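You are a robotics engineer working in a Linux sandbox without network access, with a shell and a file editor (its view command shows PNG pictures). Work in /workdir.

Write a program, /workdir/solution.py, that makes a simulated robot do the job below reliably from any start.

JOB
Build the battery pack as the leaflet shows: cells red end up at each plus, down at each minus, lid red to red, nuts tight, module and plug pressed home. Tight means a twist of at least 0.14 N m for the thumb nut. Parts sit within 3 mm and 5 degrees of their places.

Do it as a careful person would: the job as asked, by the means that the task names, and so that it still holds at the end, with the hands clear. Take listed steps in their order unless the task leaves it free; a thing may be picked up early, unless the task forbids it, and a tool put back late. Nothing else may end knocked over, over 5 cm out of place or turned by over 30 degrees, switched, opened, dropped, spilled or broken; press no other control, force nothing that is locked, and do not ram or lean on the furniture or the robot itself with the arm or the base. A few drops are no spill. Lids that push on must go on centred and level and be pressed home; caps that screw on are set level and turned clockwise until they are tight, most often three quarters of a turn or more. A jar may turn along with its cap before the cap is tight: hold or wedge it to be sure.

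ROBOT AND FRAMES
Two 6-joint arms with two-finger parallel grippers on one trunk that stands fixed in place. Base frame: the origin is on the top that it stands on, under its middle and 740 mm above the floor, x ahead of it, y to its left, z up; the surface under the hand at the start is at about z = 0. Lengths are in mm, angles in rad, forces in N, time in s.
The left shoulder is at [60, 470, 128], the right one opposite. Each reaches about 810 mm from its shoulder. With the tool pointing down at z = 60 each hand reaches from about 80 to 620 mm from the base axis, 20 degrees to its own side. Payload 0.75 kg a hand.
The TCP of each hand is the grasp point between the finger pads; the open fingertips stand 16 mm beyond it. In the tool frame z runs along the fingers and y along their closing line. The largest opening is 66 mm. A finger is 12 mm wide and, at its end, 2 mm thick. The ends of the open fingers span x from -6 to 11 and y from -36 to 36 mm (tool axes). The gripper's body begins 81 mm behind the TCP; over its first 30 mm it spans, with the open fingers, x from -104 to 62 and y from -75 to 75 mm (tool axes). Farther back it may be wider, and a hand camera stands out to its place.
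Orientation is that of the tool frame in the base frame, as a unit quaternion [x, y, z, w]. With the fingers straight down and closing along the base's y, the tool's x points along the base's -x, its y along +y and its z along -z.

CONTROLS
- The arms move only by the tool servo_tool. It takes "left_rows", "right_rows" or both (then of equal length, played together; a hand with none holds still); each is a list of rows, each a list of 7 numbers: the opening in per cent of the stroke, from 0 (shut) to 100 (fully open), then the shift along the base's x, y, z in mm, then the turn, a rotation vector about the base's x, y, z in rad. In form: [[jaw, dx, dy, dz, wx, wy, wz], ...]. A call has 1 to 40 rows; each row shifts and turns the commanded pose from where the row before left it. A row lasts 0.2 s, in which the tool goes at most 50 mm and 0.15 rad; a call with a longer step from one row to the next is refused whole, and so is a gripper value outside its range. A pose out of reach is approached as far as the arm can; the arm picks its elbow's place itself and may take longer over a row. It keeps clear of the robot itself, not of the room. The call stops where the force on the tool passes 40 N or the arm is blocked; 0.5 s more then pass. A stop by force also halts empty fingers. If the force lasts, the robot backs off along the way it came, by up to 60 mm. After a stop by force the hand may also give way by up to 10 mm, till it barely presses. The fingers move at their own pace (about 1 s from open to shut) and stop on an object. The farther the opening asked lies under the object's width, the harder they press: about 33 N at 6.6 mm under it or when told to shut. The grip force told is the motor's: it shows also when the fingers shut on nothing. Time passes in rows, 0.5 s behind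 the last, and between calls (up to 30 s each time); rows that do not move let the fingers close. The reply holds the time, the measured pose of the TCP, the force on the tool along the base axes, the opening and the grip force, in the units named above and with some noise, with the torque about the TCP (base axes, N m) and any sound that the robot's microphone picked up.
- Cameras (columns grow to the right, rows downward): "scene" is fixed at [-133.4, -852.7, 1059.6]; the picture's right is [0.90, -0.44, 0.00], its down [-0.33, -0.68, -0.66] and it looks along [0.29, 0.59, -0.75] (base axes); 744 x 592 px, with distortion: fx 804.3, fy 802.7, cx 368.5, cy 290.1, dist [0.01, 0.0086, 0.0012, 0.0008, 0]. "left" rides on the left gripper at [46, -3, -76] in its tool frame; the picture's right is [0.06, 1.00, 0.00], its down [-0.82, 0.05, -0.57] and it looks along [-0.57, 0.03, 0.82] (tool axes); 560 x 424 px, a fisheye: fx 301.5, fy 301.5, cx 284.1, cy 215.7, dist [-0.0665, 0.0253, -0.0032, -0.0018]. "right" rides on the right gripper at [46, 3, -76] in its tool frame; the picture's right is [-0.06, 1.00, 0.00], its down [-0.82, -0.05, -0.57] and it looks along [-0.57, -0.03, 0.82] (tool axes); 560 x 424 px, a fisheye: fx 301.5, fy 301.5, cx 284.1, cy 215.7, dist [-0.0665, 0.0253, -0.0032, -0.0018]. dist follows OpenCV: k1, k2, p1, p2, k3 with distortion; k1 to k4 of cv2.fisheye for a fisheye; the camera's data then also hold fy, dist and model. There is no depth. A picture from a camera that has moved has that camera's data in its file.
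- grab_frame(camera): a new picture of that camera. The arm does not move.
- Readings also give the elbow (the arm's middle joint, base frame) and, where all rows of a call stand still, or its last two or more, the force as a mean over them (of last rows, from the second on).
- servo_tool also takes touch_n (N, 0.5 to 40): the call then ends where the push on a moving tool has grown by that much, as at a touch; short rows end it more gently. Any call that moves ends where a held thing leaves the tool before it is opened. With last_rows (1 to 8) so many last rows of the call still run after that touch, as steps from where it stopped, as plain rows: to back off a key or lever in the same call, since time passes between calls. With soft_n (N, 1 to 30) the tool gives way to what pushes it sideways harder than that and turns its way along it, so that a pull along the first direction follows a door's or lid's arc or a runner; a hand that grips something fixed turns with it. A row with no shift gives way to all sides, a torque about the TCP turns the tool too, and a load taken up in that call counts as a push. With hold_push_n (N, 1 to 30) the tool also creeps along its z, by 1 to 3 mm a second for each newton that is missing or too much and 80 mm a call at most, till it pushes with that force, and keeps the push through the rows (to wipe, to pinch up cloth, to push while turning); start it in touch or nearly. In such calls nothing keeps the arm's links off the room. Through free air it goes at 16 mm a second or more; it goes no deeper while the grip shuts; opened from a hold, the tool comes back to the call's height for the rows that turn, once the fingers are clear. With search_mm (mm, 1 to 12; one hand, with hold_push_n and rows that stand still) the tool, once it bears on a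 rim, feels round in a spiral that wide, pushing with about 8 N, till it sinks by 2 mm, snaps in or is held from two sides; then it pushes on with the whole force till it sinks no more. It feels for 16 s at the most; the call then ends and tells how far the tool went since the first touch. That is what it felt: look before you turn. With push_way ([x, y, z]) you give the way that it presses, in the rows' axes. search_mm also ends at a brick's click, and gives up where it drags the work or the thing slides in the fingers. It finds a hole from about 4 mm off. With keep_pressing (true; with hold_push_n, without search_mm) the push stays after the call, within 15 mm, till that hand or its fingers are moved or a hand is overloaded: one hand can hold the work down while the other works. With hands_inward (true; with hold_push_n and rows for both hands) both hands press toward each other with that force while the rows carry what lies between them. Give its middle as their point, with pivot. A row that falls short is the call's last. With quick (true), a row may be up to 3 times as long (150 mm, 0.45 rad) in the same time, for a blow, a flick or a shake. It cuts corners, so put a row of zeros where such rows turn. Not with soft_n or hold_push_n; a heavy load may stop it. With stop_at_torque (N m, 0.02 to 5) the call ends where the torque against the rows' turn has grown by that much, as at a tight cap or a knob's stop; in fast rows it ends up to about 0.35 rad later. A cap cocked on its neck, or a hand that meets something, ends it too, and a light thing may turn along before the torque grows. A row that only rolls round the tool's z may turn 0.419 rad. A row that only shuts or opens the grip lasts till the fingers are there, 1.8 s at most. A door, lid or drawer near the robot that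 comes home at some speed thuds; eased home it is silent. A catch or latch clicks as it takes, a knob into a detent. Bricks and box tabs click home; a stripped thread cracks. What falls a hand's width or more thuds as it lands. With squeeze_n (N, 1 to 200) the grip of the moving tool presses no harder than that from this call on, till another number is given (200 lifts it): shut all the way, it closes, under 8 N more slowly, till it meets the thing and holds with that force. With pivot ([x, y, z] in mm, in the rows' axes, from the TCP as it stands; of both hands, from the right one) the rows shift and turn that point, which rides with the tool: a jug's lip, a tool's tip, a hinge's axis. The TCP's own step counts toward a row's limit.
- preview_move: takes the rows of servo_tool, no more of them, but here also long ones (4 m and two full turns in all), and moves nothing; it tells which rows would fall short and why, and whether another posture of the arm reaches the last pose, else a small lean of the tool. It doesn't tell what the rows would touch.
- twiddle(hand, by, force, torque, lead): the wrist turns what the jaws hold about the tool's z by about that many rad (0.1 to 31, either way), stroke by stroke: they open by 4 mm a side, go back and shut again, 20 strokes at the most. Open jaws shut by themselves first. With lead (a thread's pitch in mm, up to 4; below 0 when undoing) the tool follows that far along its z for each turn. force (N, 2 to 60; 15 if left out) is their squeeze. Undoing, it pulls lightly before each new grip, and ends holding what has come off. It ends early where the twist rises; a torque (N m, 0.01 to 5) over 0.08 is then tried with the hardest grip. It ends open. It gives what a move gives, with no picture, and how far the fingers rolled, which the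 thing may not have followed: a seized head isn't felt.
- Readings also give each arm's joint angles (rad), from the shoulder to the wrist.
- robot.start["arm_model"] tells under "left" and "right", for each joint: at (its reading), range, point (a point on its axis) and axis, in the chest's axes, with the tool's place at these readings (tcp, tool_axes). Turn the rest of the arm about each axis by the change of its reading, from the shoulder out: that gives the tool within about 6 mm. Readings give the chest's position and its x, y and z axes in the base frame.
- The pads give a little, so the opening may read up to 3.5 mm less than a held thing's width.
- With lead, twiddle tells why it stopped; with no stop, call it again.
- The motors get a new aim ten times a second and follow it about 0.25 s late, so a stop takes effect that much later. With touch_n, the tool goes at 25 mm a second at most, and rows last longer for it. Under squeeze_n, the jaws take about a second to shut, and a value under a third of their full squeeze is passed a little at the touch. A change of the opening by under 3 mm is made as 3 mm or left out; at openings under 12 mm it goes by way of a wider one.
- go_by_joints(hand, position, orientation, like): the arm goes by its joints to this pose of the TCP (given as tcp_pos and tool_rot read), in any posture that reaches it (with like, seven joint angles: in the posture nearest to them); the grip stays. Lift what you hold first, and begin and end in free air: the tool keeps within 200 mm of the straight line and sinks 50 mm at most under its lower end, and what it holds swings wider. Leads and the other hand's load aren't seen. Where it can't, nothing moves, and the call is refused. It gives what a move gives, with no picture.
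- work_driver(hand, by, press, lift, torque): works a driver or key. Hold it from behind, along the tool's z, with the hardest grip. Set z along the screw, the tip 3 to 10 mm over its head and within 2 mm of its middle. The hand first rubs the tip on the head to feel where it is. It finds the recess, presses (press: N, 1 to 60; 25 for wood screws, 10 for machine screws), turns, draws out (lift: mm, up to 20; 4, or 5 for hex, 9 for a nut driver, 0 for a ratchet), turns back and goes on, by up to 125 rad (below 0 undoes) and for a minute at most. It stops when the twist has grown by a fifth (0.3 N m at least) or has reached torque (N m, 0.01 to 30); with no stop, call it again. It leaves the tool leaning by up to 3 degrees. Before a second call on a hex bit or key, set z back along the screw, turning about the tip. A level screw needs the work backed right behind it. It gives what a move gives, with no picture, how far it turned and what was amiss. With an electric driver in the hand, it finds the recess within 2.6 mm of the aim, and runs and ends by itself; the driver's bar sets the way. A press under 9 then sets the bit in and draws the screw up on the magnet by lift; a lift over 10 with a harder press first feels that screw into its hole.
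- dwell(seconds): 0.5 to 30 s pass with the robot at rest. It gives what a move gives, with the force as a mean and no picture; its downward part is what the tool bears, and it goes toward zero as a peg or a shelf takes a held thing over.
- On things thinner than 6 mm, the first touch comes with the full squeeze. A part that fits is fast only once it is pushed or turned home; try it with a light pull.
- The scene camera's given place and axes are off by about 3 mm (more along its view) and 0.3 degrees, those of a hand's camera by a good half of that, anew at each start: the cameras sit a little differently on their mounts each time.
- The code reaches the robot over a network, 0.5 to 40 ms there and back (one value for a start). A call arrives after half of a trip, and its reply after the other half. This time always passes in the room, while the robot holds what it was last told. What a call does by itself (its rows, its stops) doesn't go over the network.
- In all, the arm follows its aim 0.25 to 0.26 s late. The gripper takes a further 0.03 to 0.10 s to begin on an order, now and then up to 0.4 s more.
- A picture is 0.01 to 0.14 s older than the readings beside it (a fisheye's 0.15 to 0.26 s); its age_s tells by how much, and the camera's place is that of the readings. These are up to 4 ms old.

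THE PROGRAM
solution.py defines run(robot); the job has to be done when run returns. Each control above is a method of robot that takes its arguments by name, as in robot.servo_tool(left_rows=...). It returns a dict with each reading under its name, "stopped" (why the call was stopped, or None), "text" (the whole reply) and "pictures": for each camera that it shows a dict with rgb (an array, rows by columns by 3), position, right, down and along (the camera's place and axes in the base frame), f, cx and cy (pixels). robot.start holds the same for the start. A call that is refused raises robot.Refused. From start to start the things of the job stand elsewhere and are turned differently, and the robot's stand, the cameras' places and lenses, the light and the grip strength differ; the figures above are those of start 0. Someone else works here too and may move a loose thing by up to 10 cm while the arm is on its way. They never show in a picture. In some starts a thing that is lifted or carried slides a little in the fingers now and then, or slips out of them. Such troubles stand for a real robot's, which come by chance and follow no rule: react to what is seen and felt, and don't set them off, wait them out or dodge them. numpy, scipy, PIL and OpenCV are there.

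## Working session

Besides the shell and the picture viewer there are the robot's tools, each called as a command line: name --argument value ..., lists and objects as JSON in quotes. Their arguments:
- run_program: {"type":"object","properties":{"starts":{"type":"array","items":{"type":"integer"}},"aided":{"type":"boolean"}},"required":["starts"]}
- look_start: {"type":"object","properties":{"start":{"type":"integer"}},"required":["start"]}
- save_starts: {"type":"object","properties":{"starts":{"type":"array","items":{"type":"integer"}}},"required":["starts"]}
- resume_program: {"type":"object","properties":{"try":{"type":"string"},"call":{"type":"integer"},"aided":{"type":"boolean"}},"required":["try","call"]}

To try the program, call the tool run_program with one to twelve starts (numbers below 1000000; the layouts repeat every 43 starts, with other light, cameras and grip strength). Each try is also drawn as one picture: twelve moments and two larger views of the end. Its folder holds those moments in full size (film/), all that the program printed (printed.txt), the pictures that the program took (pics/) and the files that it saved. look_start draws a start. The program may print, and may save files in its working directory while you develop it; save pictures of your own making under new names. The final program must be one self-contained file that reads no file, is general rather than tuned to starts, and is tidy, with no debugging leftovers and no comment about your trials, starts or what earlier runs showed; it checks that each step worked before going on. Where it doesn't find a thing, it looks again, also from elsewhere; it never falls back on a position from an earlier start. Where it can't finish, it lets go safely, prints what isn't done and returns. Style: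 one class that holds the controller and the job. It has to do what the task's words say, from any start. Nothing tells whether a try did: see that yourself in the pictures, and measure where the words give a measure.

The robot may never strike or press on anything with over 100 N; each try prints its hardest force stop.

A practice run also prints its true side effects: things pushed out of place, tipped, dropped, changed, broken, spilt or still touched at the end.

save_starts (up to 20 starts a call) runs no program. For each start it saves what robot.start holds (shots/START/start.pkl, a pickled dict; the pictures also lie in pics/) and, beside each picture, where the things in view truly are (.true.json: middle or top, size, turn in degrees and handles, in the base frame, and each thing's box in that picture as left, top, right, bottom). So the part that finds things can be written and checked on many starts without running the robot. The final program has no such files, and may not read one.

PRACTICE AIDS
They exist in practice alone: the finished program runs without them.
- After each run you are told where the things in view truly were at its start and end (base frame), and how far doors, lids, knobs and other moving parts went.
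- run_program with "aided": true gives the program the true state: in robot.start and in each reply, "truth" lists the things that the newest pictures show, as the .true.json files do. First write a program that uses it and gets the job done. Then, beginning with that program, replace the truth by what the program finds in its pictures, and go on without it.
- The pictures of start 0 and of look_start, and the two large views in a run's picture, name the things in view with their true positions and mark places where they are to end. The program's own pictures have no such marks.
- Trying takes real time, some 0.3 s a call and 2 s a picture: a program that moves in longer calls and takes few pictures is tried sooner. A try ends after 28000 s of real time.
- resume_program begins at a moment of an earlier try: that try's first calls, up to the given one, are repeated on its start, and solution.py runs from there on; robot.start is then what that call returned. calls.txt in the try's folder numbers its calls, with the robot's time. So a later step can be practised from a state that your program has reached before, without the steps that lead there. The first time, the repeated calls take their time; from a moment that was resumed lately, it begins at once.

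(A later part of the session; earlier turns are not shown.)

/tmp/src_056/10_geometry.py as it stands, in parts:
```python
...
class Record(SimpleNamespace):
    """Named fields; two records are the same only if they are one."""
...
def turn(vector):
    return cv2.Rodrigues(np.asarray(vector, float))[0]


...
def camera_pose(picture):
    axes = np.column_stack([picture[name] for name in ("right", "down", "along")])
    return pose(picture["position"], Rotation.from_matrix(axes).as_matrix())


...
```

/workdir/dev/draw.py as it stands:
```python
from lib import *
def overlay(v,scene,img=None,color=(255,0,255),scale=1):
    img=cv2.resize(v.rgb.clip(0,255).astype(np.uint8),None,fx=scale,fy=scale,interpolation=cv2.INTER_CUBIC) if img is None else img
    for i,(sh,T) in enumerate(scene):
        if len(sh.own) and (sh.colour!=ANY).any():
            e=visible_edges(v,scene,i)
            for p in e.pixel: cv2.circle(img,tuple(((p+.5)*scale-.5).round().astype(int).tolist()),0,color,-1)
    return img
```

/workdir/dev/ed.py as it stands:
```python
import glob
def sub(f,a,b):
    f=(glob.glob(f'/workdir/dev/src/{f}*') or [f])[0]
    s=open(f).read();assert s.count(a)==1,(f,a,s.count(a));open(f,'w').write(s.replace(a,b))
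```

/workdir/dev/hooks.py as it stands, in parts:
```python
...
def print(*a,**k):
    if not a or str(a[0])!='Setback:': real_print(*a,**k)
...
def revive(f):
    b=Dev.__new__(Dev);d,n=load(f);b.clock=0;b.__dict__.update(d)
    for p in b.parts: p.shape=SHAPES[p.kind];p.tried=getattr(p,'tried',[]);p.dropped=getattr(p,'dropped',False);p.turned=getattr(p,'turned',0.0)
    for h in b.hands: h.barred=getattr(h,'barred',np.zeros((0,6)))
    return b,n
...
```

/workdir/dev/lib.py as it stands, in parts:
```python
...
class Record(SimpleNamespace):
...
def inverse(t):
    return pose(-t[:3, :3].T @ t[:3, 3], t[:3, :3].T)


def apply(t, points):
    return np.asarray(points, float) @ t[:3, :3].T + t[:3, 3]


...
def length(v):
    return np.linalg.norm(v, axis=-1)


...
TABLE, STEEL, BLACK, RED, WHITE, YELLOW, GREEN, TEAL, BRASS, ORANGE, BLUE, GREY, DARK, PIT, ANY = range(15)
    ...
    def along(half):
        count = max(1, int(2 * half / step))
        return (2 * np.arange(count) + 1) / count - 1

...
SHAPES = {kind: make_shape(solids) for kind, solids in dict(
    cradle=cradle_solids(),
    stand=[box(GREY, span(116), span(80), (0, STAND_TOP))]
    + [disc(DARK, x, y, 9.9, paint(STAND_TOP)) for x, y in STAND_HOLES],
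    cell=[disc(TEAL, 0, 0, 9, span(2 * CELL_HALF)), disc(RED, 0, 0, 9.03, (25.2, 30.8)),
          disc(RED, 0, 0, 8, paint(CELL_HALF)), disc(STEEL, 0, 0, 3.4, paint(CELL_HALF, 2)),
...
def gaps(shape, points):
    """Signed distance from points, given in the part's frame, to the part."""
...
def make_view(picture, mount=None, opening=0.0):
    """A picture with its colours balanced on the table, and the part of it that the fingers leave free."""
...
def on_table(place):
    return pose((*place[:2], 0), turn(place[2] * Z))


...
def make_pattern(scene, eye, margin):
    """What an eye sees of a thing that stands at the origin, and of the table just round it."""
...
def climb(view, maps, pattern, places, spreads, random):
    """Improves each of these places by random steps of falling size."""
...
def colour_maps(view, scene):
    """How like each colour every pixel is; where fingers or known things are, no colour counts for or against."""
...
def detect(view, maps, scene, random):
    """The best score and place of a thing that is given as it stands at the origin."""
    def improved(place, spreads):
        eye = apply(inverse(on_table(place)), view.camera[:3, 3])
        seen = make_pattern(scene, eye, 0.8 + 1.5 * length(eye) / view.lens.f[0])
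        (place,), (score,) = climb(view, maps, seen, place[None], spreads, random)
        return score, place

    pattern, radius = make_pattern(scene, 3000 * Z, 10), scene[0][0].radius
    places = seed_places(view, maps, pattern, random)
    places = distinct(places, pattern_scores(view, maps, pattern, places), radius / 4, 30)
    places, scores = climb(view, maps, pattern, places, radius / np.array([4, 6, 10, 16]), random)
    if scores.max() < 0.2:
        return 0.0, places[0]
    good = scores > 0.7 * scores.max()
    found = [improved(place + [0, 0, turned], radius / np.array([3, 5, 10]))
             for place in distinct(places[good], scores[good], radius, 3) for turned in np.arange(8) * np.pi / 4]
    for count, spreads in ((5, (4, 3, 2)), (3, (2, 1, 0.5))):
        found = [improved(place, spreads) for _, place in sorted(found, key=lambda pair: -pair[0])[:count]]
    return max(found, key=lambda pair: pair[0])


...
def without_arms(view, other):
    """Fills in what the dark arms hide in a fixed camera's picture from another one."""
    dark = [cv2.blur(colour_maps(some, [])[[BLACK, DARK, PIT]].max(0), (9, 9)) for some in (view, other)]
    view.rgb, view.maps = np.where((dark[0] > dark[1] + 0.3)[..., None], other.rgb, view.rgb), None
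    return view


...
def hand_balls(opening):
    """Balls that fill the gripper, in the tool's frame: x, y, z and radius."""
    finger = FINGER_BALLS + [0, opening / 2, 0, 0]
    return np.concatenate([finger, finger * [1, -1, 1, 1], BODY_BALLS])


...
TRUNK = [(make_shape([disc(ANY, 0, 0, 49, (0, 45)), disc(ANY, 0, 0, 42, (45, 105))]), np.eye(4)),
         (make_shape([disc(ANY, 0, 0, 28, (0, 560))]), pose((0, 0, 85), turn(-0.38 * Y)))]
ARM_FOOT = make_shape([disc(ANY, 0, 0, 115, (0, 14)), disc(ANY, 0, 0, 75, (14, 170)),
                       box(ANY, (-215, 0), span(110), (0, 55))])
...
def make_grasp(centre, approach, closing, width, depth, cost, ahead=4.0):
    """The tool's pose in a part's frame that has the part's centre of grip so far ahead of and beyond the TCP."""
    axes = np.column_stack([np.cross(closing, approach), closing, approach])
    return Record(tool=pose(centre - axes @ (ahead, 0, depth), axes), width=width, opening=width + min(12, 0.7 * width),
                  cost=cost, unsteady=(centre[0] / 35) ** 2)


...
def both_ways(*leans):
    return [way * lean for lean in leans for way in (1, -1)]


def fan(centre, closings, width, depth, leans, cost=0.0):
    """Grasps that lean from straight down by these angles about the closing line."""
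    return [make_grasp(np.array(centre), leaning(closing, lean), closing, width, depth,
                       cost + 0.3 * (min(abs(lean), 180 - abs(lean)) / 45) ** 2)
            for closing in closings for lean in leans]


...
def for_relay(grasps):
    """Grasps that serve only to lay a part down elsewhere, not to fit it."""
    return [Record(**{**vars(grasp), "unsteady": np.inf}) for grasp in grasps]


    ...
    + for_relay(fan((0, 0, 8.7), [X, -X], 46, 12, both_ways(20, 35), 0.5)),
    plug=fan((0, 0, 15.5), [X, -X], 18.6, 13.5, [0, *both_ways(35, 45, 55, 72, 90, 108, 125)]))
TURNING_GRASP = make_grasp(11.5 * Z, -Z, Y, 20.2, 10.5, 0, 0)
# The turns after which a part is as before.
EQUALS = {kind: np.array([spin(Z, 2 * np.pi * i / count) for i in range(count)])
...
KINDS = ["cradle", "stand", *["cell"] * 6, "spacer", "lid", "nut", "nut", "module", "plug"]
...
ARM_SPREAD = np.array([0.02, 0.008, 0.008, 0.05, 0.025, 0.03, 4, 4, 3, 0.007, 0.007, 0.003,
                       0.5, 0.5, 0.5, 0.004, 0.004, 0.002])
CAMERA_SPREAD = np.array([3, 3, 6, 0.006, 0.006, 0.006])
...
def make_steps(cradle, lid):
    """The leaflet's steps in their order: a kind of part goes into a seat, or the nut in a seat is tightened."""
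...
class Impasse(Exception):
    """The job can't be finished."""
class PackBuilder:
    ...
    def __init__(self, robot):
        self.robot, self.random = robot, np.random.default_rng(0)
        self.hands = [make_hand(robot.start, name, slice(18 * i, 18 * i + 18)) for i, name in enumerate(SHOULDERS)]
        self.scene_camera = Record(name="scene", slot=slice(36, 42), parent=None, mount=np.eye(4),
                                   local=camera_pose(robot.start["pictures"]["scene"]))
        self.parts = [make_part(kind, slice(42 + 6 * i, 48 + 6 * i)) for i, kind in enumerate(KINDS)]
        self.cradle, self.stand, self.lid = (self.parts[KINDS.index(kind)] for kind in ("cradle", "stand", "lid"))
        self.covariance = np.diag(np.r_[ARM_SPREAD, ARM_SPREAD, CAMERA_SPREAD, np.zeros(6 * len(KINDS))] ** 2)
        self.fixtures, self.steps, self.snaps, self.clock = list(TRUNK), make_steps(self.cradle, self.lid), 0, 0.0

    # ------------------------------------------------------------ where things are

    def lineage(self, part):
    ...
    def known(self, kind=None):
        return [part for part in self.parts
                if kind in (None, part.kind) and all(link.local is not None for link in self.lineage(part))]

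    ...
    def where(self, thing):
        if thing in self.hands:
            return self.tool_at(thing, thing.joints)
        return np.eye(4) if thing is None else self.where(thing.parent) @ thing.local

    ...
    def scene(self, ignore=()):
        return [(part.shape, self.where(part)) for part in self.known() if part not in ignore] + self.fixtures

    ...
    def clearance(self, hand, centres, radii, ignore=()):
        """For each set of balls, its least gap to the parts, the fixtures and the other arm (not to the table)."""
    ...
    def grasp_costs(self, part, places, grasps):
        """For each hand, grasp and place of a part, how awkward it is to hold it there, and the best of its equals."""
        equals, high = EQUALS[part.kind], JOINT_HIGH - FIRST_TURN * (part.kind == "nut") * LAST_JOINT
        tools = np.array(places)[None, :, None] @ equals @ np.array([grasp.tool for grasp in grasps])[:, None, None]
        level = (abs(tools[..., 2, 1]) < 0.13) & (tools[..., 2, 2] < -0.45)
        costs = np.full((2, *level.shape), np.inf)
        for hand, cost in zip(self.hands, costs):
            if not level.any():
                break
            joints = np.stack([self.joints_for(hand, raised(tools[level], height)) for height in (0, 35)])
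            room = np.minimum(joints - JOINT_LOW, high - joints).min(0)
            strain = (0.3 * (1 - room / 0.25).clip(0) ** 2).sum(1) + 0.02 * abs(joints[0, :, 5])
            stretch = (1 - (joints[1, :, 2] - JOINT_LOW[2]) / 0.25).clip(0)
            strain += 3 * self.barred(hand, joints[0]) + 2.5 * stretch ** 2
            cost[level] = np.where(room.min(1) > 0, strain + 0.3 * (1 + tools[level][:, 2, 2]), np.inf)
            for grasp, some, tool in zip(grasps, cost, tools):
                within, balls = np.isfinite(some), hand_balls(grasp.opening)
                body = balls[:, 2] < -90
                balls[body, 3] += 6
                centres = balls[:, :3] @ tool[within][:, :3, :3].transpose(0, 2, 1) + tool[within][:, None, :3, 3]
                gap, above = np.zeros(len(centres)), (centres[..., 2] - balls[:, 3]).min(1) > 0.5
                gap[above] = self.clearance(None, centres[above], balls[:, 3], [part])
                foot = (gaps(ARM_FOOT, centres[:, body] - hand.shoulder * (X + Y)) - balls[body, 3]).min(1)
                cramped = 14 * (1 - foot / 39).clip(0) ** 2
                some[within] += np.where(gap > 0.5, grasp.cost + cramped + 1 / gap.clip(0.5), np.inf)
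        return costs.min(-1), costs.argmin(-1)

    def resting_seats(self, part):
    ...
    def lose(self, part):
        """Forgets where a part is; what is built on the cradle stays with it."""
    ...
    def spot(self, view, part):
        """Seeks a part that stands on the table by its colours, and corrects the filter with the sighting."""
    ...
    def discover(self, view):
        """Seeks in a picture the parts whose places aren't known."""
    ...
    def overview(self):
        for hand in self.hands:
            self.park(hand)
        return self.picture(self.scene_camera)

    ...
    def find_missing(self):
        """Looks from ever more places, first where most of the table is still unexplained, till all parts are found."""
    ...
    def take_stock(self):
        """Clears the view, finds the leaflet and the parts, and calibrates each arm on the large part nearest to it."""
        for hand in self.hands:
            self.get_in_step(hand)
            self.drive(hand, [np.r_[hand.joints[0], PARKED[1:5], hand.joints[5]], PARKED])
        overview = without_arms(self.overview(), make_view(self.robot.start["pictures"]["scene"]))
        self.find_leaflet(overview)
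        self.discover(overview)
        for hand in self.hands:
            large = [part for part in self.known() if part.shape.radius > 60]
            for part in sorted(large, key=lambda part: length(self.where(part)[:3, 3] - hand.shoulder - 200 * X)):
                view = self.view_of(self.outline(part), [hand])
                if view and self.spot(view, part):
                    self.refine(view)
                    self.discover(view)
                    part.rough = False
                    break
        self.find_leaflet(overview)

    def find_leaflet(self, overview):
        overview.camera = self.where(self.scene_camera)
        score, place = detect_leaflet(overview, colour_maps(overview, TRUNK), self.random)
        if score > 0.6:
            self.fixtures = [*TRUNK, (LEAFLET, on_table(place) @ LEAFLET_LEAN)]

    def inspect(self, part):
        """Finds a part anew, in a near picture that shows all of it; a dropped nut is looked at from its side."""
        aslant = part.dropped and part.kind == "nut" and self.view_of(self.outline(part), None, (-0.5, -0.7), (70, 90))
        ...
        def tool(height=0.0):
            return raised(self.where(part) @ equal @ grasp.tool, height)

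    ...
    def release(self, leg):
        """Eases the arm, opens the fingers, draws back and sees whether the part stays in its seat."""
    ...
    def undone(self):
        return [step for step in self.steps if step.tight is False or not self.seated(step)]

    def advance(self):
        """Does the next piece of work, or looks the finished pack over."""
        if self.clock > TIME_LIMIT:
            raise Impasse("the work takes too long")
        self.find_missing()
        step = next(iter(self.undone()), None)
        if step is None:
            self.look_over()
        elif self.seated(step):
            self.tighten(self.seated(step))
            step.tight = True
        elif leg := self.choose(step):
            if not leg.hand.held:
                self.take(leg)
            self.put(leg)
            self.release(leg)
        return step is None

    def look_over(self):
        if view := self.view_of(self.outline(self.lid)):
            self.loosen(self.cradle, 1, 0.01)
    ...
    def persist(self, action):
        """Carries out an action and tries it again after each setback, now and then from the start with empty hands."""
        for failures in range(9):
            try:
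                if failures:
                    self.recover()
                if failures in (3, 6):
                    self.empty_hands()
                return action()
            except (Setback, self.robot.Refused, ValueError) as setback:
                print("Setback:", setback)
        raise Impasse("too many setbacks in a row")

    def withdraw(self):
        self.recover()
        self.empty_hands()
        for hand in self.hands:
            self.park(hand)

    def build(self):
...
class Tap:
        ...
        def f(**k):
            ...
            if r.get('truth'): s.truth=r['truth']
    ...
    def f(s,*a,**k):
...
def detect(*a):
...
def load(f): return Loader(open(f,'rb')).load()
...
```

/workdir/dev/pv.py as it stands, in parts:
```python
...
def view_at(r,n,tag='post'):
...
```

```bash
cd /workdir/dev; cat y1.py build.sh; cp -r src /tmp/src_057; python - <<'E'
from ed import sub
sub('35','''    for count, spreads in ((5, (4, 3, 2)), (3, (2, 1, 0.5))):
        found = [improved(place, spreads) for _, place in sorted(found, key=lambda pair: -pair[0])[:count]]
    return max(found, key=lambda pair: pair[0])
''','''    for count, spreads, slides in ((5, (4, 3, 2), [0]), (1, (3, 2), np.arange(-3, 4) / 4), (3, (2, 1, 0.5), [0])):
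        found.sort(key=lambda pair: -pair[0])
        found[:count] = [improved(place + slide * radius * np.array([np.cos(place[2]), np.sin(place[2]), 0]), spreads)
                         for _, place in found[:count] for slide in slides]
    return max(found, key=lambda pair: pair[0])
''')
sub('45','''    plug=fan((0, 0, 15.5), [X, -X], 18.6, 13.5, [0, *both_ways(35, 45, 55, 72, 90, 108, 125)]))''',
'''    plug=fan((0, 0, 15.5), [X, -X], 18.6, 13.5, [0, *both_ways(35, 45, 55, 72, 90, 108, 125)])
    + for_relay([make_grasp(16 * Z, turn(lean * Z) @ Y, closing, 32, 13.5, 2)
                 for closing in (Z, -Z) for lean in (0, *both_ways(0.3, 0.6))]))''')
sub('60','''                body = balls[:, 2] < -90
                balls[body, 3] += 6
                centres = balls[:, :3] @ tool[within][:, :3, :3].transpose(0, 2, 1) + tool[within][:, None, :3, 3]
                gap, above = np.zeros(len(centres)), (centres[..., 2] - balls[:, 3]).min(1) > 0.5
                gap[above] = self.clearance(None, centres[above], balls[:, 3], [part])
                foot = (gaps(ARM_FOOT, centres[:, body] - hand.shoulder * (X + Y)) - balls[body, 3]).min(1)
                cramped = 14 * (1 - foot / 39).clip(0) ** 2
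                some[within] += np.where(gap > 0.5, grasp.cost + cramped + 1 / gap.clip(0.5), np.inf)
        return costs.min(-1), costs.argmin(-1)
''','''                some[within] += grasp.cost + self.cramp(hand, part, tool[within], hand_balls(grasp.opening))
        return costs.min(-1), costs.argmin(-1)

    def cramp(self, hand, part, tools, balls):
        """The cost of the lack of room at these poses; the gripper's body needs more of it than the fingers do."""
        centres, body = balls[:, :3] @ tools[:, :3, :3].transpose(0, 2, 1) + tools[:, None, :3, 3], balls[:, 2] < -90
        gap, above = np.zeros((2, len(tools))), (centres[..., 2] - balls[:, 3] - 6 * body).min(1) > 0.5
        gap[:, above] = [self.clearance(None, centres[above][:, some], balls[some, 3], [part]) for some in (~body, body)]
        foot = (gaps(ARM_FOOT, centres[:, body] - hand.shoulder * (X + Y)) - balls[body, 3] - 6).min(1)
        least = np.minimum(gap[0], gap[1] - 6)
        cost = np.where(least > 0.5, 1 / least.clip(0.5), 10 - least) + 14 * (1 - foot / 39).clip(0) ** 2
        return np.where(gap.min(0) > 0.5, cost, np.inf)
''')
sub('60','''                within, balls = np.isfinite(some), hand_balls(grasp.opening)
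''','''                within = np.isfinite(some)
''')
sub('50','''        self.scene_camera = Record(name="scene", slot=slice(36, 42), parent=None, mount=np.eye(4),
                                   local=camera_pose(robot.start["pictures"]["scene"]))
''','''        self.scene_camera = Record(name="scene", slot=slice(36, 42), parent=None, mount=np.eye(4), local=None)
''')
sub('50','''        self.covariance = np.diag(np.r_[ARM_SPREAD, ARM_SPREAD, CAMERA_SPREAD, np.zeros(6 * len(KINDS))] ** 2)
        self.fixtures, self.steps, self.snaps, self.clock = list(TRUNK), make_steps(self.cradle, self.lid), 0, 0.0

    # ------------------------------------------------------------ where things are
''','''        self.covariance = np.zeros((42 + 6 * len(KINDS),) * 2)
        self.fixtures, self.steps = list(TRUNK), make_steps(self.cradle, self.lid)
        self.snaps, self.setbacks, self.clock = 0, 0, 0.0
        self.forget_errors()

    # ------------------------------------------------------------ where things are

    def forget_errors(self):
        """Takes the arms and the scene camera to be where the robot says, within their spread."""
        self.scene_camera.local = camera_pose(self.robot.start["pictures"]["scene"])
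        for hand in self.hands:
            hand.error = np.zeros(18)
        self.covariance[:42] = self.covariance[:, :42] = 0
        self.covariance[:42, :42] = np.diag(np.r_[ARM_SPREAD, ARM_SPREAD, CAMERA_SPREAD] ** 2)
''')
sub('65','''        """Clears the view, finds the leaflet and the parts, and calibrates each arm on the large part nearest to it."""
''','''        """Clears the view, finds the leaflet and the parts, and calibrates the arms."""
''')
sub('65','''        self.discover(overview)
        for hand in self.hands:
            large = [part for part in self.known() if part.shape.radius > 60]
''','''        self.discover(overview)
        self.calibrate()
        self.find_leaflet(overview)

    def start_afresh(self):
        """Where setbacks pile up, something may be misjudged: all places and the arms' errors are found anew."""
        self.withdraw()
        for part in self.known():
            if part.parent is None and part.local is not None:
                self.lose(part)
        self.forget_errors()
        self.setbacks = 0
        self.discover(self.overview())
        self.calibrate()

    def calibrate(self):
        """Lets each arm look at the large part nearest to it."""
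        for hand in self.hands:
            large = [part for part in self.known() if part.shape.radius > 60 and part.parent is None]
''')
sub('65','''                    break
        self.find_leaflet(overview)
''','''                    break
''')
sub('70','''        self.find_missing()
        step = next(iter(self.undone()), None)
''','''        if self.setbacks > 3:
            self.start_afresh()
        self.find_missing()
        step = next(iter(self.undone()), None)
''')
sub('70','''            self.release(leg)
        return step is None
''','''            self.release(leg)
        if step not in self.undone():
            self.setbacks = 0
        return step is None
''')
sub('70','''                print("Setback:", setback)
''','''                print("Setback:", setback)
                self.setbacks += 1
''')
sub('hooks','b.clock=0;','b.clock=0;b.setbacks=0;') if False else None
E
sed -i 's/b.clock=0;b.__dict__/b.clock=0;b.setbacks=0;b.__dict__/' hooks.py; grep -n "class Record" -A12 src/10_geometry.py
```

```text
def experiment(b):
    if RESUME: b.take_stock=lambda:None
    b.build()
#!/bin/bash
# build.sh experiment.py [resume-file]
cd /workdir/dev
cat src/*.py > lib.py
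if [ "$1" = final ]; then cp lib.py ../solution.py; exit; fi
cat hooks.py >> lib.py
( cat lib.py; echo "RESUME='$2'"; cat $1 ) > ../solution.py
python -m py_compile ../solution.py
18:class Record(SimpleNamespace):
19-    """Named fields; two records are the same only if they are one."""
20-    __eq__, __ne__, __hash__ = object.__eq__, object.__ne__, object.__hash__
21-
22-
23-# ---------------------------------------------------------------- poses and lenses
24-
25-def turn(vector):
26-    return cv2.Rodrigues(np.asarray(vector, float))[0]
27-
28-
29-def pose(position=(0, 0, 0), axes=np.eye(3)):
30-    result = np.eye(4)
```

```bash
cd /workdir/dev; export OMP_NUM_THREADS=1; ./build.sh y1.py; cat > t33.py <<E
from draw import *
from pv import view_at
import glob,time
for d in sorted(glob.glob('../runs/05[4567]_start*')):
    if not os.path.exists(d+'/log.txt'): continue
    old={l.split()[3]:l.split()[5:] for l in open(d+'/log.txt') if l.startswith('5   spot s')}
    if min(float(old[k][0]) for k in ('sp8','li9','cr0'))>0.95: continue
    b,v=view_at(d,5,'pre');v=without_arms(v,make_view(dict(json.load(open(d+'/pics/000_scene.json')),rgb=cv2.imread(d+'/pics/000_scene.png')[...,::-1])))
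    out=[]
    for i,k in ((0,'cr0'),(8,'sp8'),(9,'li9')):
        t=time.time();r=b.spot(v,b.parts[i]) if 0 else detect(v,colour_maps(v,b.scene()),[(b.parts[i].shape,np.eye(4))],b.random)
        if float(old[k][0])<=0.95: out.append((k,' '.join(old[k][:4]),'%.2f'%r[0],r[1][:2].round().tolist(),'%.1fs'%(time.time()-t)))
    print(d[-8:],out)
E
sed -i '1a import json' t33.py; python t33.py
```

```text
Traceback (most recent call last):
  File "/workdir/dev/t33.py", line 8, in <module>
    if min(float(old[k][0]) for k in ('sp8','li9','cr0'))>0.95: continue
       ~~~^^^^^^^^^^^^^^^^^^^^^^^^^^^^^^^^^^^^^^^^^^^^^^^
  File "/workdir/dev/t33.py", line 8, in <genexpr>
    if min(float(old[k][0]) for k in ('sp8','li9','cr0'))>0.95: continue
                 ~~~^^^
KeyError: 'sp8'
```

```bash
cd /workdir/dev; export OMP_NUM_THREADS=1; sed -i "s/^    if min(float/    if not all(k in old for k in ('sp8','li9','cr0')) or min(float/" t33.py; python t33.py
```

```text
start145 [('cr0', '0.95 [247. 149. 0.]', '0.95', [248.0, 149.0], '0.7s'), ('li9', '0.95 [280. -5. 0.]', '0.95', [280.0, -5.0], '0.4s')]
start146 [('cr0', '0.93 [305. 80. 0.]', '0.92', [306.0, 79.0], '1.2s')]
start148 [('cr0', '0.73', '0.71', [536.0, -166.0], '0.7s')]
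start151 [('cr0', '0.95 [165. 32. 0.]', '0.97', [166.0, 32.0], '0.6s'), ('sp8', '0.70', '0.70', [81.0, -124.0], '0.4s')]
start152 [('li9', '0.94 [ 326. -204.', '0.93', [325.0, -205.0], '0.4s')]
start158 [('sp8', '0.93 [ -43. -197.', '0.94', [-49.0, -203.0], '0.3s')]
start160 [('sp8', '0.83 [167. 140. 0.]', '0.85', [165.0, 140.0], '0.4s')]
start161 [('cr0', '0.93 [177. 88. 0.]', '0.90', [175.0, 88.0], '0.6s'), ('sp8', '0.85 [ 181. -184.', '0.86', [184.0, -187.0], '0.4s')]
start162 [('sp8', '0.65', '0.65', [52.0, -155.0], '0.6s')]
start165 [('sp8', '0.48', '0.55', [153.0, -142.0], '0.6s'), ('li9', '0.88 [ 261. -238.', '0.87', [260.0, -238.0], '0.5s')]
start165 [('cr0', '0.94 [207. 31. 0.]', '0.93', [207.0, 31.0], '0.7s'), ('sp8', '0.48', '0.48', [147.0, -146.0], '0.5s'), ('li9', '0.90 [ 258. -240.', '0.89', [260.0, -240.0], '0.4s')]
start167 [('cr0', '0.91 [328. -94. 0.]', '0.92', [328.0, -94.0], '0.7s')]
start168 [('cr0', '0.93 [147. 150. 0.]', '0.93', [145.0, 152.0], '0.8s'), ('li9', '0.82 [291. -81. 0.]', '0.82', [291.0, -79.0], '0.4s')]
start169 [('cr0', '0.89 [123. 3. 0.]', '0.86', [123.0, 4.0], '0.8s'), ('sp8', '0.83 [ 146. -197.', '0.85', [146.0, -201.0], '0.4s')]
start170 [('sp8', '0.67', '0.65', [115.0, -30.0], '0.5s'), ('li9', '0.33', '0.39', [501.0, -154.0], '0.7s')]
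```

```bash
cd /workdir/dev; export OMP_NUM_THREADS=1; cat > t34.py <<E
from draw import *
from pv import view_at
import json
d='../runs/057_start169'
b,v=view_at(d,5,'pre');v=without_arms(v,make_view(dict(json.load(open(d+'/pics/000_scene.json')),rgb=cv2.imread(d+'/pics/000_scene.png')[...,::-1])))
maps=colour_maps(v,b.scene());sc=[(SHAPES['spacer'],np.eye(4))]
for s in range(0,70,6):
    place=np.array([146,-198,np.radians(77)]);place[:2]-=s*np.array([np.cos(place[2]),np.sin(place[2])])
    eye=apply(inverse(on_table(place)),v.camera[:3,3]);seen=make_pattern(sc,eye,0.8+1.5*length(eye)/v.lens.f[0])
    print(s,climb(v,maps,seen,place[None],(1,1,.5),b.random))
T=[v.rgb.clip(0,255)]+[np.repeat(255*maps[c][...,None],3,2) for c in (YELLOW,TABLE)]
cv2.imwrite('m1.png',np.hstack([cv2.resize(x[340:540,350:530].astype(np.uint8),None,fx=3,fy=3,interpolation=0) for x in T])[...,::-1])
E
python t34.py
```

```text
0 (array([[ 145.64, -199.53,    1.35]]), array([0.81]))
6 (array([[ 144.09, -203.38,    1.34]]), array([0.78]))
12 (array([[ 142.46, -211.09,    1.34]]), array([0.74]))
18 (array([[ 141.28, -217.15,    1.34]]), array([0.81]))
24 (array([[ 140.98, -218.95,    1.32]]), array([0.77]))
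30 (array([[ 139.76, -225.26,    1.34]]), array([0.75]))
36 (array([[ 137.18, -233.75,    1.34]]), array([0.76]))
42 (array([[ 136.  , -237.32,    1.34]]), array([0.79]))
48 (array([[ 135.63, -240.69,    1.34]]), array([0.74]))
54 (array([[ 133.53, -247.21,    1.34]]), array([0.72]))
60 (array([[ 133.47, -255.73,    1.37]]), array([0.61]))
66 (array([[ 131.11, -261.74,    1.36]]), array([0.59]))
```

View /workdir/dev/m1.png

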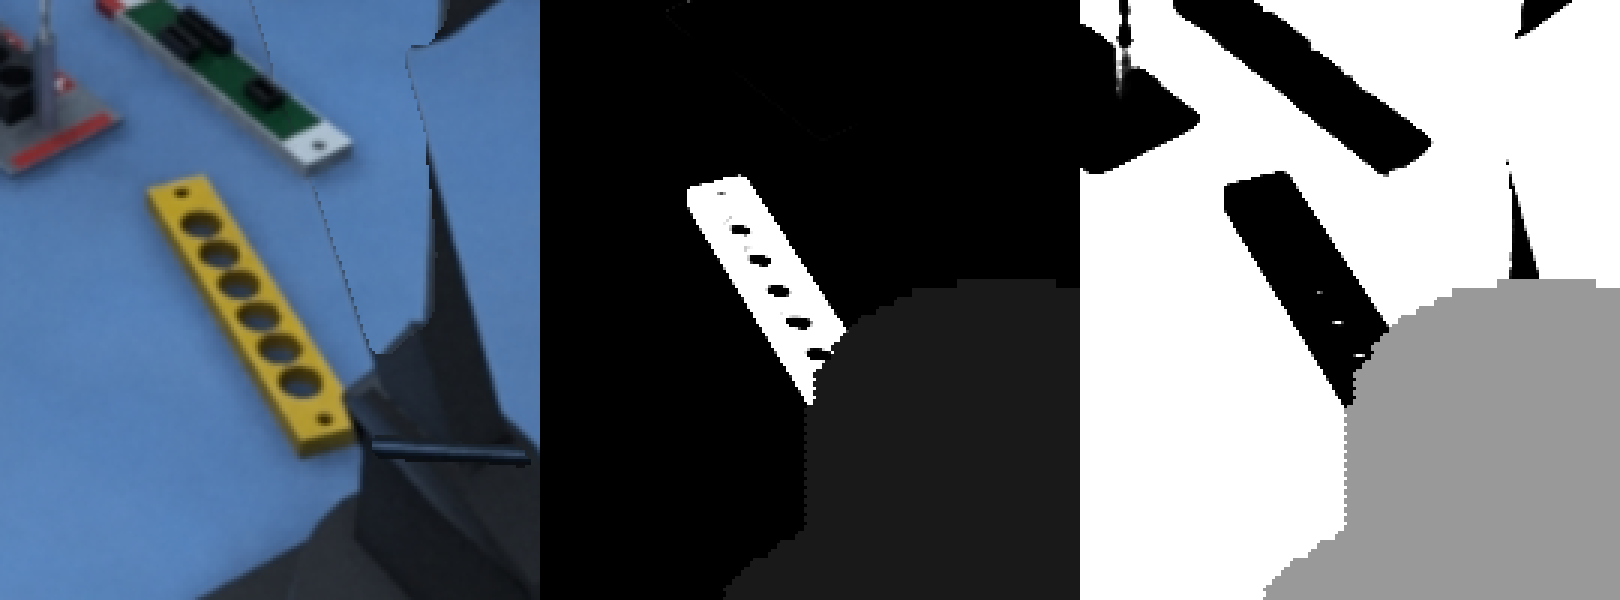

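```bash
cd /workdir/dev; cp /tmp/src_057/35_detect.py src/35_detect.py; python - <<'E'
from ed import sub
sub('65','''        if score < (0.68 if riders else 0.8):
''','''        # From afar, a spacer with one end hidden fits as well a hole farther along.
        if score < (0.68 if riders else 0.94 if part.kind == "spacer" and view.hand is self.scene_camera else 0.8):
''')
E
./build.sh y1.py /workdir/runs/057_start164/ck_601.pkl; awk 'length>120' lib.py | head -3; cat ../runs/057_start164/calls.txt | sed -n 599,604p; grep -n "checkpoint" ../runs/057_start169/log.txt | head -12
```

```text
        gap[:, above] = [self.clearance(None, centres[above][:, some], balls[some, 3], [part]) for some in (~body, body)]
TRUE_KIND={'cell cradle':'cradle','teal cell':'cell','yellow cell spacer':'spacer','contact lid':'lid','thumb nut':'nut','blue protection module':'module','orange link plug':'plug','cell stand':'stand'}
    def __init__(s,robot): s.r=robot; s.start=robot.start; s.Refused=robot.Refused; s.n=0; s.log=[]; s.truth=robot.start.get('truth'); s.f=open('log.txt','w'); s.t0=time.time()
599 1173.1 s servo_tool
600 1179.2 s servo_tool
601 1179.2 s grab_frame
602 1182.6 s go_by_joints
603 1183.3 s go_by_joints
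604 1185.6 s go_by_joints
28:10 == checkpoint put a cell into socket 1
32:12 == checkpoint put a cell into socket 1
36:14 == checkpoint put a cell into socket 1
124:94 == checkpoint put a cell into socket 1
136:99 == checkpoint put a cell into socket 1
233:170 == checkpoint put a cell into socket 1
245:175 == checkpoint put a cell into socket 1
344:248 == checkpoint put a cell into socket 1
356:253 == checkpoint put a cell into socket 1
370:260 == checkpoint put a cell into socket 1
377:263 == checkpoint put a cell into socket 1
391:270 == checkpoint put a cell into socket 1
```

resume_program --try "057_start164" --call 601

```text
start 164: the program ran to its end; ended at 1323 s after 61 calls; force stops 0; side effects: none; picture: runs/059_start164/film.png
truly, at the start (base frame, mm): cell cradle middle [230.0, 5.0, 45.0], turned -14.0 degrees; teal cell middle [350.0, 176.0, 38.0], turned -120.0 degrees; teal cell middle [335.0, 228.0, 38.0], turned -70.0 degrees; teal cell middle [297.0, 163.0, 38.0], turned -20.0 degrees; teal cell middle [316.0, 196.0, 38.0], turned 30.0 degrees; teal cell middle [159.0, 294.0, 9.0], turned -136.0 degrees; teal cell middle [331.0, 143.0, 38.0], turned 130.0 degrees; yellow cell spacer middle [207.0, -227.0, 6.0], turned 107.0 degrees; contact lid middle [289.0, -245.0, 10.0], turned -90.0 degrees; thumb nut middle [339.0, -158.0, 8.0], turned -36.0 degrees; thumb nut middle [206.0, -93.0, 8.0], turned -92.0 degrees; blue protection module middle [253.0, 384.0, 9.0], turned 11.0 degrees; orange link plug middle [339.0, -108.0, 6.0], turned -165.0 degrees; cell stand middle [333.0, 186.0, 10.0], turned -120.0 degrees; battery pack leaflet middle [530.0, 46.0, 133.0], turned -93.0 degrees
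truly, at the end (base frame, mm): cell cradle middle [231.0, 6.0, 45.0], turned -15.0 degrees; teal cell middle [284.0, -9.0, 42.0], turned -40.0 degrees; yellow cell spacer middle [231.0, 5.0, 69.0], turned -16.0 degrees; contact lid middle [231.0, 5.0, 84.0], turned -15.0 degrees; thumb nut middle [155.0, 27.0, 93.0], turned -95.0 degrees; thumb nut middle [307.0, -15.0, 93.0], turned -84.0 degrees; blue protection module middle [210.0, 11.0, 95.0], turned -16.0 degrees; orange link plug middle [266.0, -4.0, 102.0], turned -16.0 degrees; cell stand middle [333.0, 187.0, 10.0], turned -121.0 degrees
0 setbacks; real 86 s
```

```bash
cd /workdir/runs; ls -d 058* 059*; cut -c1-170 059_start164/log.txt | grep -v "nudge\|seen" | head -50
```

```text
059_start164
601 == checkpoint press in the plug
601   choose pl13 right 0.0 17.27 [ 215.61 -103.51    5.7 ]
605    fit r 1.1mm 0.17deg cr0:0.68 st1:0.86 sp8:0.97 li9:0.68 nu10:0.68 mo12:0.89 pl13:0.81 0.2s
607    fit r 0.2mm 0.08deg cr0:0.71 st1:0.85 sp8:1.00 li9:0.78 nu10:0.67 pl13:0.79 0.2s
610   set_jaw F [-3. -2.  3.] w 30.2
612    fit r 0.2mm 0.21deg cr0:0.76 st1:0.87 sp8:0.97 li9:0.93 nu10:0.74 pl13:0.83 0.2s
616    fit r 1.1mm 0.31deg cr0:0.95 pl13:0.86 0.1s
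618    fit r 0.4mm 0.02deg cr0:0.75 pl13:0.86 0.1s
619   lower True [0.9 2. ]
623    fit r 1.1mm 0.09deg cr0:0.97 pl13:0.95 0.1s
623   release pl13 [-1.61  0.    0.24 -0.    0.92 -0.  ]
623 == checkpoint press in the plug
623   choose pl13 left -0.57 1.35 direct
628    fit l 1.4mm 0.12deg cr0:0.54 ce4:0.95 ce6:0.82 sp8:0.92 li9:0.11 mo12:0.40 pl13:0.94 0.4s
630    fit l 0.9mm 0.07deg cr0:0.48 pl13:0.94 0.4s
634   set_jaw F [ 0. -8.  3.] w 17.7
636    fit l 0.4mm 0.10deg cr0:0.48 ce6:0.44 sp8:0.78 li9:0.21 mo12:0.83 pl13:0.94 0.3s
639    fit l 0.9mm 0.35deg cr0:0.92 st1:0.57 sp8:0.62 li9:0.53 nu11:0.71 mo12:1.00 pl13:0.92 0.4s
641    fit l 0.4mm 0.15deg cr0:0.80 sp8:0.87 li9:0.50 nu10:1.00 nu11:0.75 mo12:0.67 pl13:0.74 0.3s
641    fit l 0.0mm 0.00deg cr0:0.80 sp8:0.87 li9:0.50 nu10:1.00 nu11:0.75 mo12:0.67 pl13:0.69 0.3s
641    fit l 0.0mm 0.00deg cr0:0.80 sp8:0.83 li9:0.49 nu10:1.00 nu11:0.76 mo12:0.66 pl13:0.72 0.3s
641    fit l 0.0mm 0.00deg cr0:0.80 sp8:0.87 li9:0.49 nu10:1.00 nu11:0.75 mo12:0.66 pl13:0.69 0.4s
641    fit l 0.0mm 0.00deg cr0:0.80 sp8:0.87 li9:0.49 nu10:1.00 nu11:0.76 mo12:0.67 pl13:0.69 0.4s
647    fit l 0.1mm 0.11deg cr0:0.76 sp8:0.80 li9:0.52 nu10:0.97 nu11:0.70 mo12:0.39 pl13:0.84 0.3s
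647    push 15 [265.86  -9.66  92.94] F [ 1. -1.  6.] w 17.7
648    push 20 [265.73 -10.16  91.23] F [ 1. -2. 11.] w 17.7
649 ! servo_tool ['heard: snap'] None
649    push 15 [265.53 -10.29  86.6 ] F [ 1. -2. 15.] w 17.7
650    push 0 [265.55 -10.33  86.52] F [-0.  4. 15.] w 17.7
651   press True [1.1 0.7] 2
655    fit l 0.6mm 0.10deg cr0:0.87 sp8:0.16 li9:0.80 nu11:0.22 pl13:0.85 0.3s
655   release pl13 [ 0.11  0.09  0.6  -0.46  0.09 -0.09]
655 == checkpoint end
659    fit r 0.8mm 0.39deg cr0:0.85 st1:0.97 sp8:0.49 li9:0.70 nu10:1.00 nu11:0.67 mo12:0.76 pl13:0.88 0.8s
660 ! go_by_joints [] None
661 ! go_by_joints [] None
ls: cannot access '058*': No such file or directory
```

```bash
cd /workdir/dev; python - <<'E'
from ed import sub
sub('60','''        gap[:, above] = [self.clearance(None, centres[above][:, some], balls[some, 3], [part]) for some in (~body, body)]
''','''        gap[:, above] = [self.clearance(None, centres[above][:, own], balls[own, 3], [part]) for own in (~body, body)]
''')
E
cat > y2.py <<E
def experiment(b):
    b.take_stock=lambda:None
    b.setbacks=4
    old=b.advance
    def adv():
        if len(b.undone())<=11: raise Impasse('enough')
        return old()
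    b.advance=adv
    b.build()
E
./build.sh y2.py /workdir/runs/057_start169/ck_94.pkl
```

```text
(no output)
```

resume_program --try "057_start169" --call 94

```text
start 169: the program ran to its end; ended at 201 s after 6 calls; force stops 0; side effects: none; picture: runs/060_start169/film.png
truly, at the start (base frame, mm): cell cradle middle [124.0, -5.0, 45.0], turned 95.0 degrees; teal cell middle [351.0, 301.0, 38.0], turned -70.0 degrees; teal cell middle [300.0, 323.0, 38.0], turned -20.0 degrees; teal cell middle [327.0, 251.0, 38.0], turned 30.0 degrees; teal cell middle [313.0, 287.0, 38.0], turned 80.0 degrees; teal cell middle [338.0, 336.0, 38.0], turned 130.0 degrees; teal cell middle [364.0, 265.0, 38.0], turned -180.0 degrees; yellow cell spacer middle [137.0, -244.0, 6.0], turned -103.0 degrees; contact lid middle [230.0, -94.0, 10.0], turned -87.0 degrees; thumb nut middle [367.0, 25.0, 8.0], turned 60.0 degrees; thumb nut middle [414.0, -105.0, 8.0], turned 136.0 degrees; blue protection module middle [374.0, 406.0, 9.0], turned -71.0 degrees; orange link plug middle [503.0, -118.0, 6.0], turned 152.0 degrees; cell stand middle [332.0, 294.0, 10.0], turned -70.0 degrees; battery pack leaflet middle [561.0, 156.0, 133.0], turned -90.0 degrees
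truly, at the end (base frame, mm): cell cradle middle [124.0, -5.0, 45.0], turned 95.0 degrees; teal cell middle [351.0, 301.0, 38.0], turned -70.0 degrees; teal cell middle [300.0, 323.0, 38.0], turned -20.0 degrees; teal cell middle [327.0, 251.0, 38.0], turned 30.0 degrees; teal cell middle [313.0, 287.0, 38.0], turned 80.0 degrees; teal cell middle [300.0, 82.0, 33.0], turned 10.0 degrees; teal cell middle [364.0, 265.0, 38.0], turned -180.0 degrees; yellow cell spacer middle [137.0, -244.0, 6.0], turned -103.0 degrees; contact lid middle [230.0, -94.0, 10.0], turned -87.0 degrees; thumb nut middle [367.0, 25.0, 8.0], turned 60.0 degrees; thumb nut middle [414.0, -105.0, 8.0], turned 136.0 degrees; blue protection module middle [374.0, 406.0, 9.0], turned -71.0 degrees; orange link plug middle [503.0, -118.0, 6.0], turned 152.0 degrees; cell stand middle [332.0, 294.0, 10.0], turned -70.0 degrees; battery pack leaflet middle [561.0, 156.0, 133.0], turned -90.0 degrees
Can't go on: KeyError('scene')
Not done: put a cell into socket 1
Not done: put a cell into socket 3
Not done: put a cell into socket 5
Not done: put a cell into socket 2
Not done: put a cell into socket 4
Not done: put a cell into socket 6
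Not done: put on the spacer
Not done: put on the lid
Not done: set on thumb nut 1
Not done: tighten thumb nut 1
Not done: set on thumb nut 2
Not done: tighten thumb nut 2
Not done: press in the module
Not done: press in the plug
1 setbacks; real 4 s
```

```bash
cd /workdir/dev; python - <<'E'
from ed import sub
sub('50','''parent=None, mount=np.eye(4), local=None)
''','''parent=None, mount=np.eye(4),
                                   given=camera_pose(robot.start["pictures"]["scene"]))
''')
sub('50','''self.scene_camera.local = camera_pose(self.robot.start["pictures"]["scene"])''','''self.scene_camera.local = self.scene_camera.given''')
E
sed -i "s|    b.setbacks=4|    b.setbacks=4;import json;b.scene_camera.given=camera_pose(json.load(open('/workdir/runs/057_start169/pics/000_scene.json')))|" y2.py
./build.sh y2.py /workdir/runs/057_start169/ck_94.pkl
```

```text
(no output)
```

resume_program --try "057_start169" --call 94

```text
start 169: the program ran to its end; ended at 435 s after 73 calls; force stops 0; side effects: none; picture: runs/061_start169/film.png
truly, at the start (base frame, mm): cell cradle middle [124.0, -5.0, 45.0], turned 95.0 degrees; teal cell middle [351.0, 301.0, 38.0], turned -70.0 degrees; teal cell middle [300.0, 323.0, 38.0], turned -20.0 degrees; teal cell middle [327.0, 251.0, 38.0], turned 30.0 degrees; teal cell middle [313.0, 287.0, 38.0], turned 80.0 degrees; teal cell middle [338.0, 336.0, 38.0], turned 130.0 degrees; teal cell middle [364.0, 265.0, 38.0], turned -180.0 degrees; yellow cell spacer middle [137.0, -244.0, 6.0], turned -103.0 degrees; contact lid middle [230.0, -94.0, 10.0], turned -87.0 degrees; thumb nut middle [367.0, 25.0, 8.0], turned 60.0 degrees; thumb nut middle [414.0, -105.0, 8.0], turned 136.0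 degrees; blue protection module middle [374.0, 406.0, 9.0], turned -71.0 degrees; orange link plug middle [503.0, -118.0, 6.0], turned 152.0 degrees; cell stand middle [332.0, 294.0, 10.0], turned -70.0 degrees; battery pack leaflet middle [561.0, 156.0, 133.0], turned -90.0 degrees
truly, at the end (base frame, mm): cell cradle middle [124.0, -5.0, 45.0], turned 95.0 degrees; teal cell middle [351.0, 301.0, 38.0], turned -70.0 degrees; teal cell middle [300.0, 323.0, 38.0], turned -20.0 degrees; teal cell middle [327.0, 251.0, 38.0], turned 30.0 degrees; teal cell middle [313.0, 287.0, 38.0], turned 80.0 degrees; teal cell middle [300.0, 82.0, 33.0], turned 10.0 degrees; teal cell middle [364.0, 265.0, 38.0], turned -180.0 degrees; yellow cell spacer middle [137.0, -244.0, 6.0], turned -103.0 degrees; contact lid middle [230.0, -94.0, 10.0], turned -87.0 degrees; thumb nut middle [367.0, 25.0, 8.0], turned 60.0 degrees; thumb nut middle [414.0, -105.0, 8.0], turned 136.0 degrees; blue protection module middle [374.0, 406.0, 9.0], turned -71.0 degrees; orange link plug middle [503.0, -118.0, 6.0], turned 152.0 degrees; cell stand middle [332.0, 294.0, 10.0], turned -70.0 degrees; battery pack leaflet middle [561.0, 156.0, 133.0], turned -90.0 degrees
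Can't go on: Impasse("can't find the cell")
Not done: put a cell into socket 1
Not done: put a cell into socket 3
Not done: put a cell into socket 5
Not done: put a cell into socket 2
Not done: put a cell into socket 4
Not done: put a cell into socket 6
Not done: put on the spacer
Not done: put on the lid
Not done: set on thumb nut 1
Not done: tighten thumb nut 1
Not done: set on thumb nut 2
Not done: tighten thumb nut 2
Not done: press in the module
Not done: press in the plug
0 setbacks; real 127 s
```

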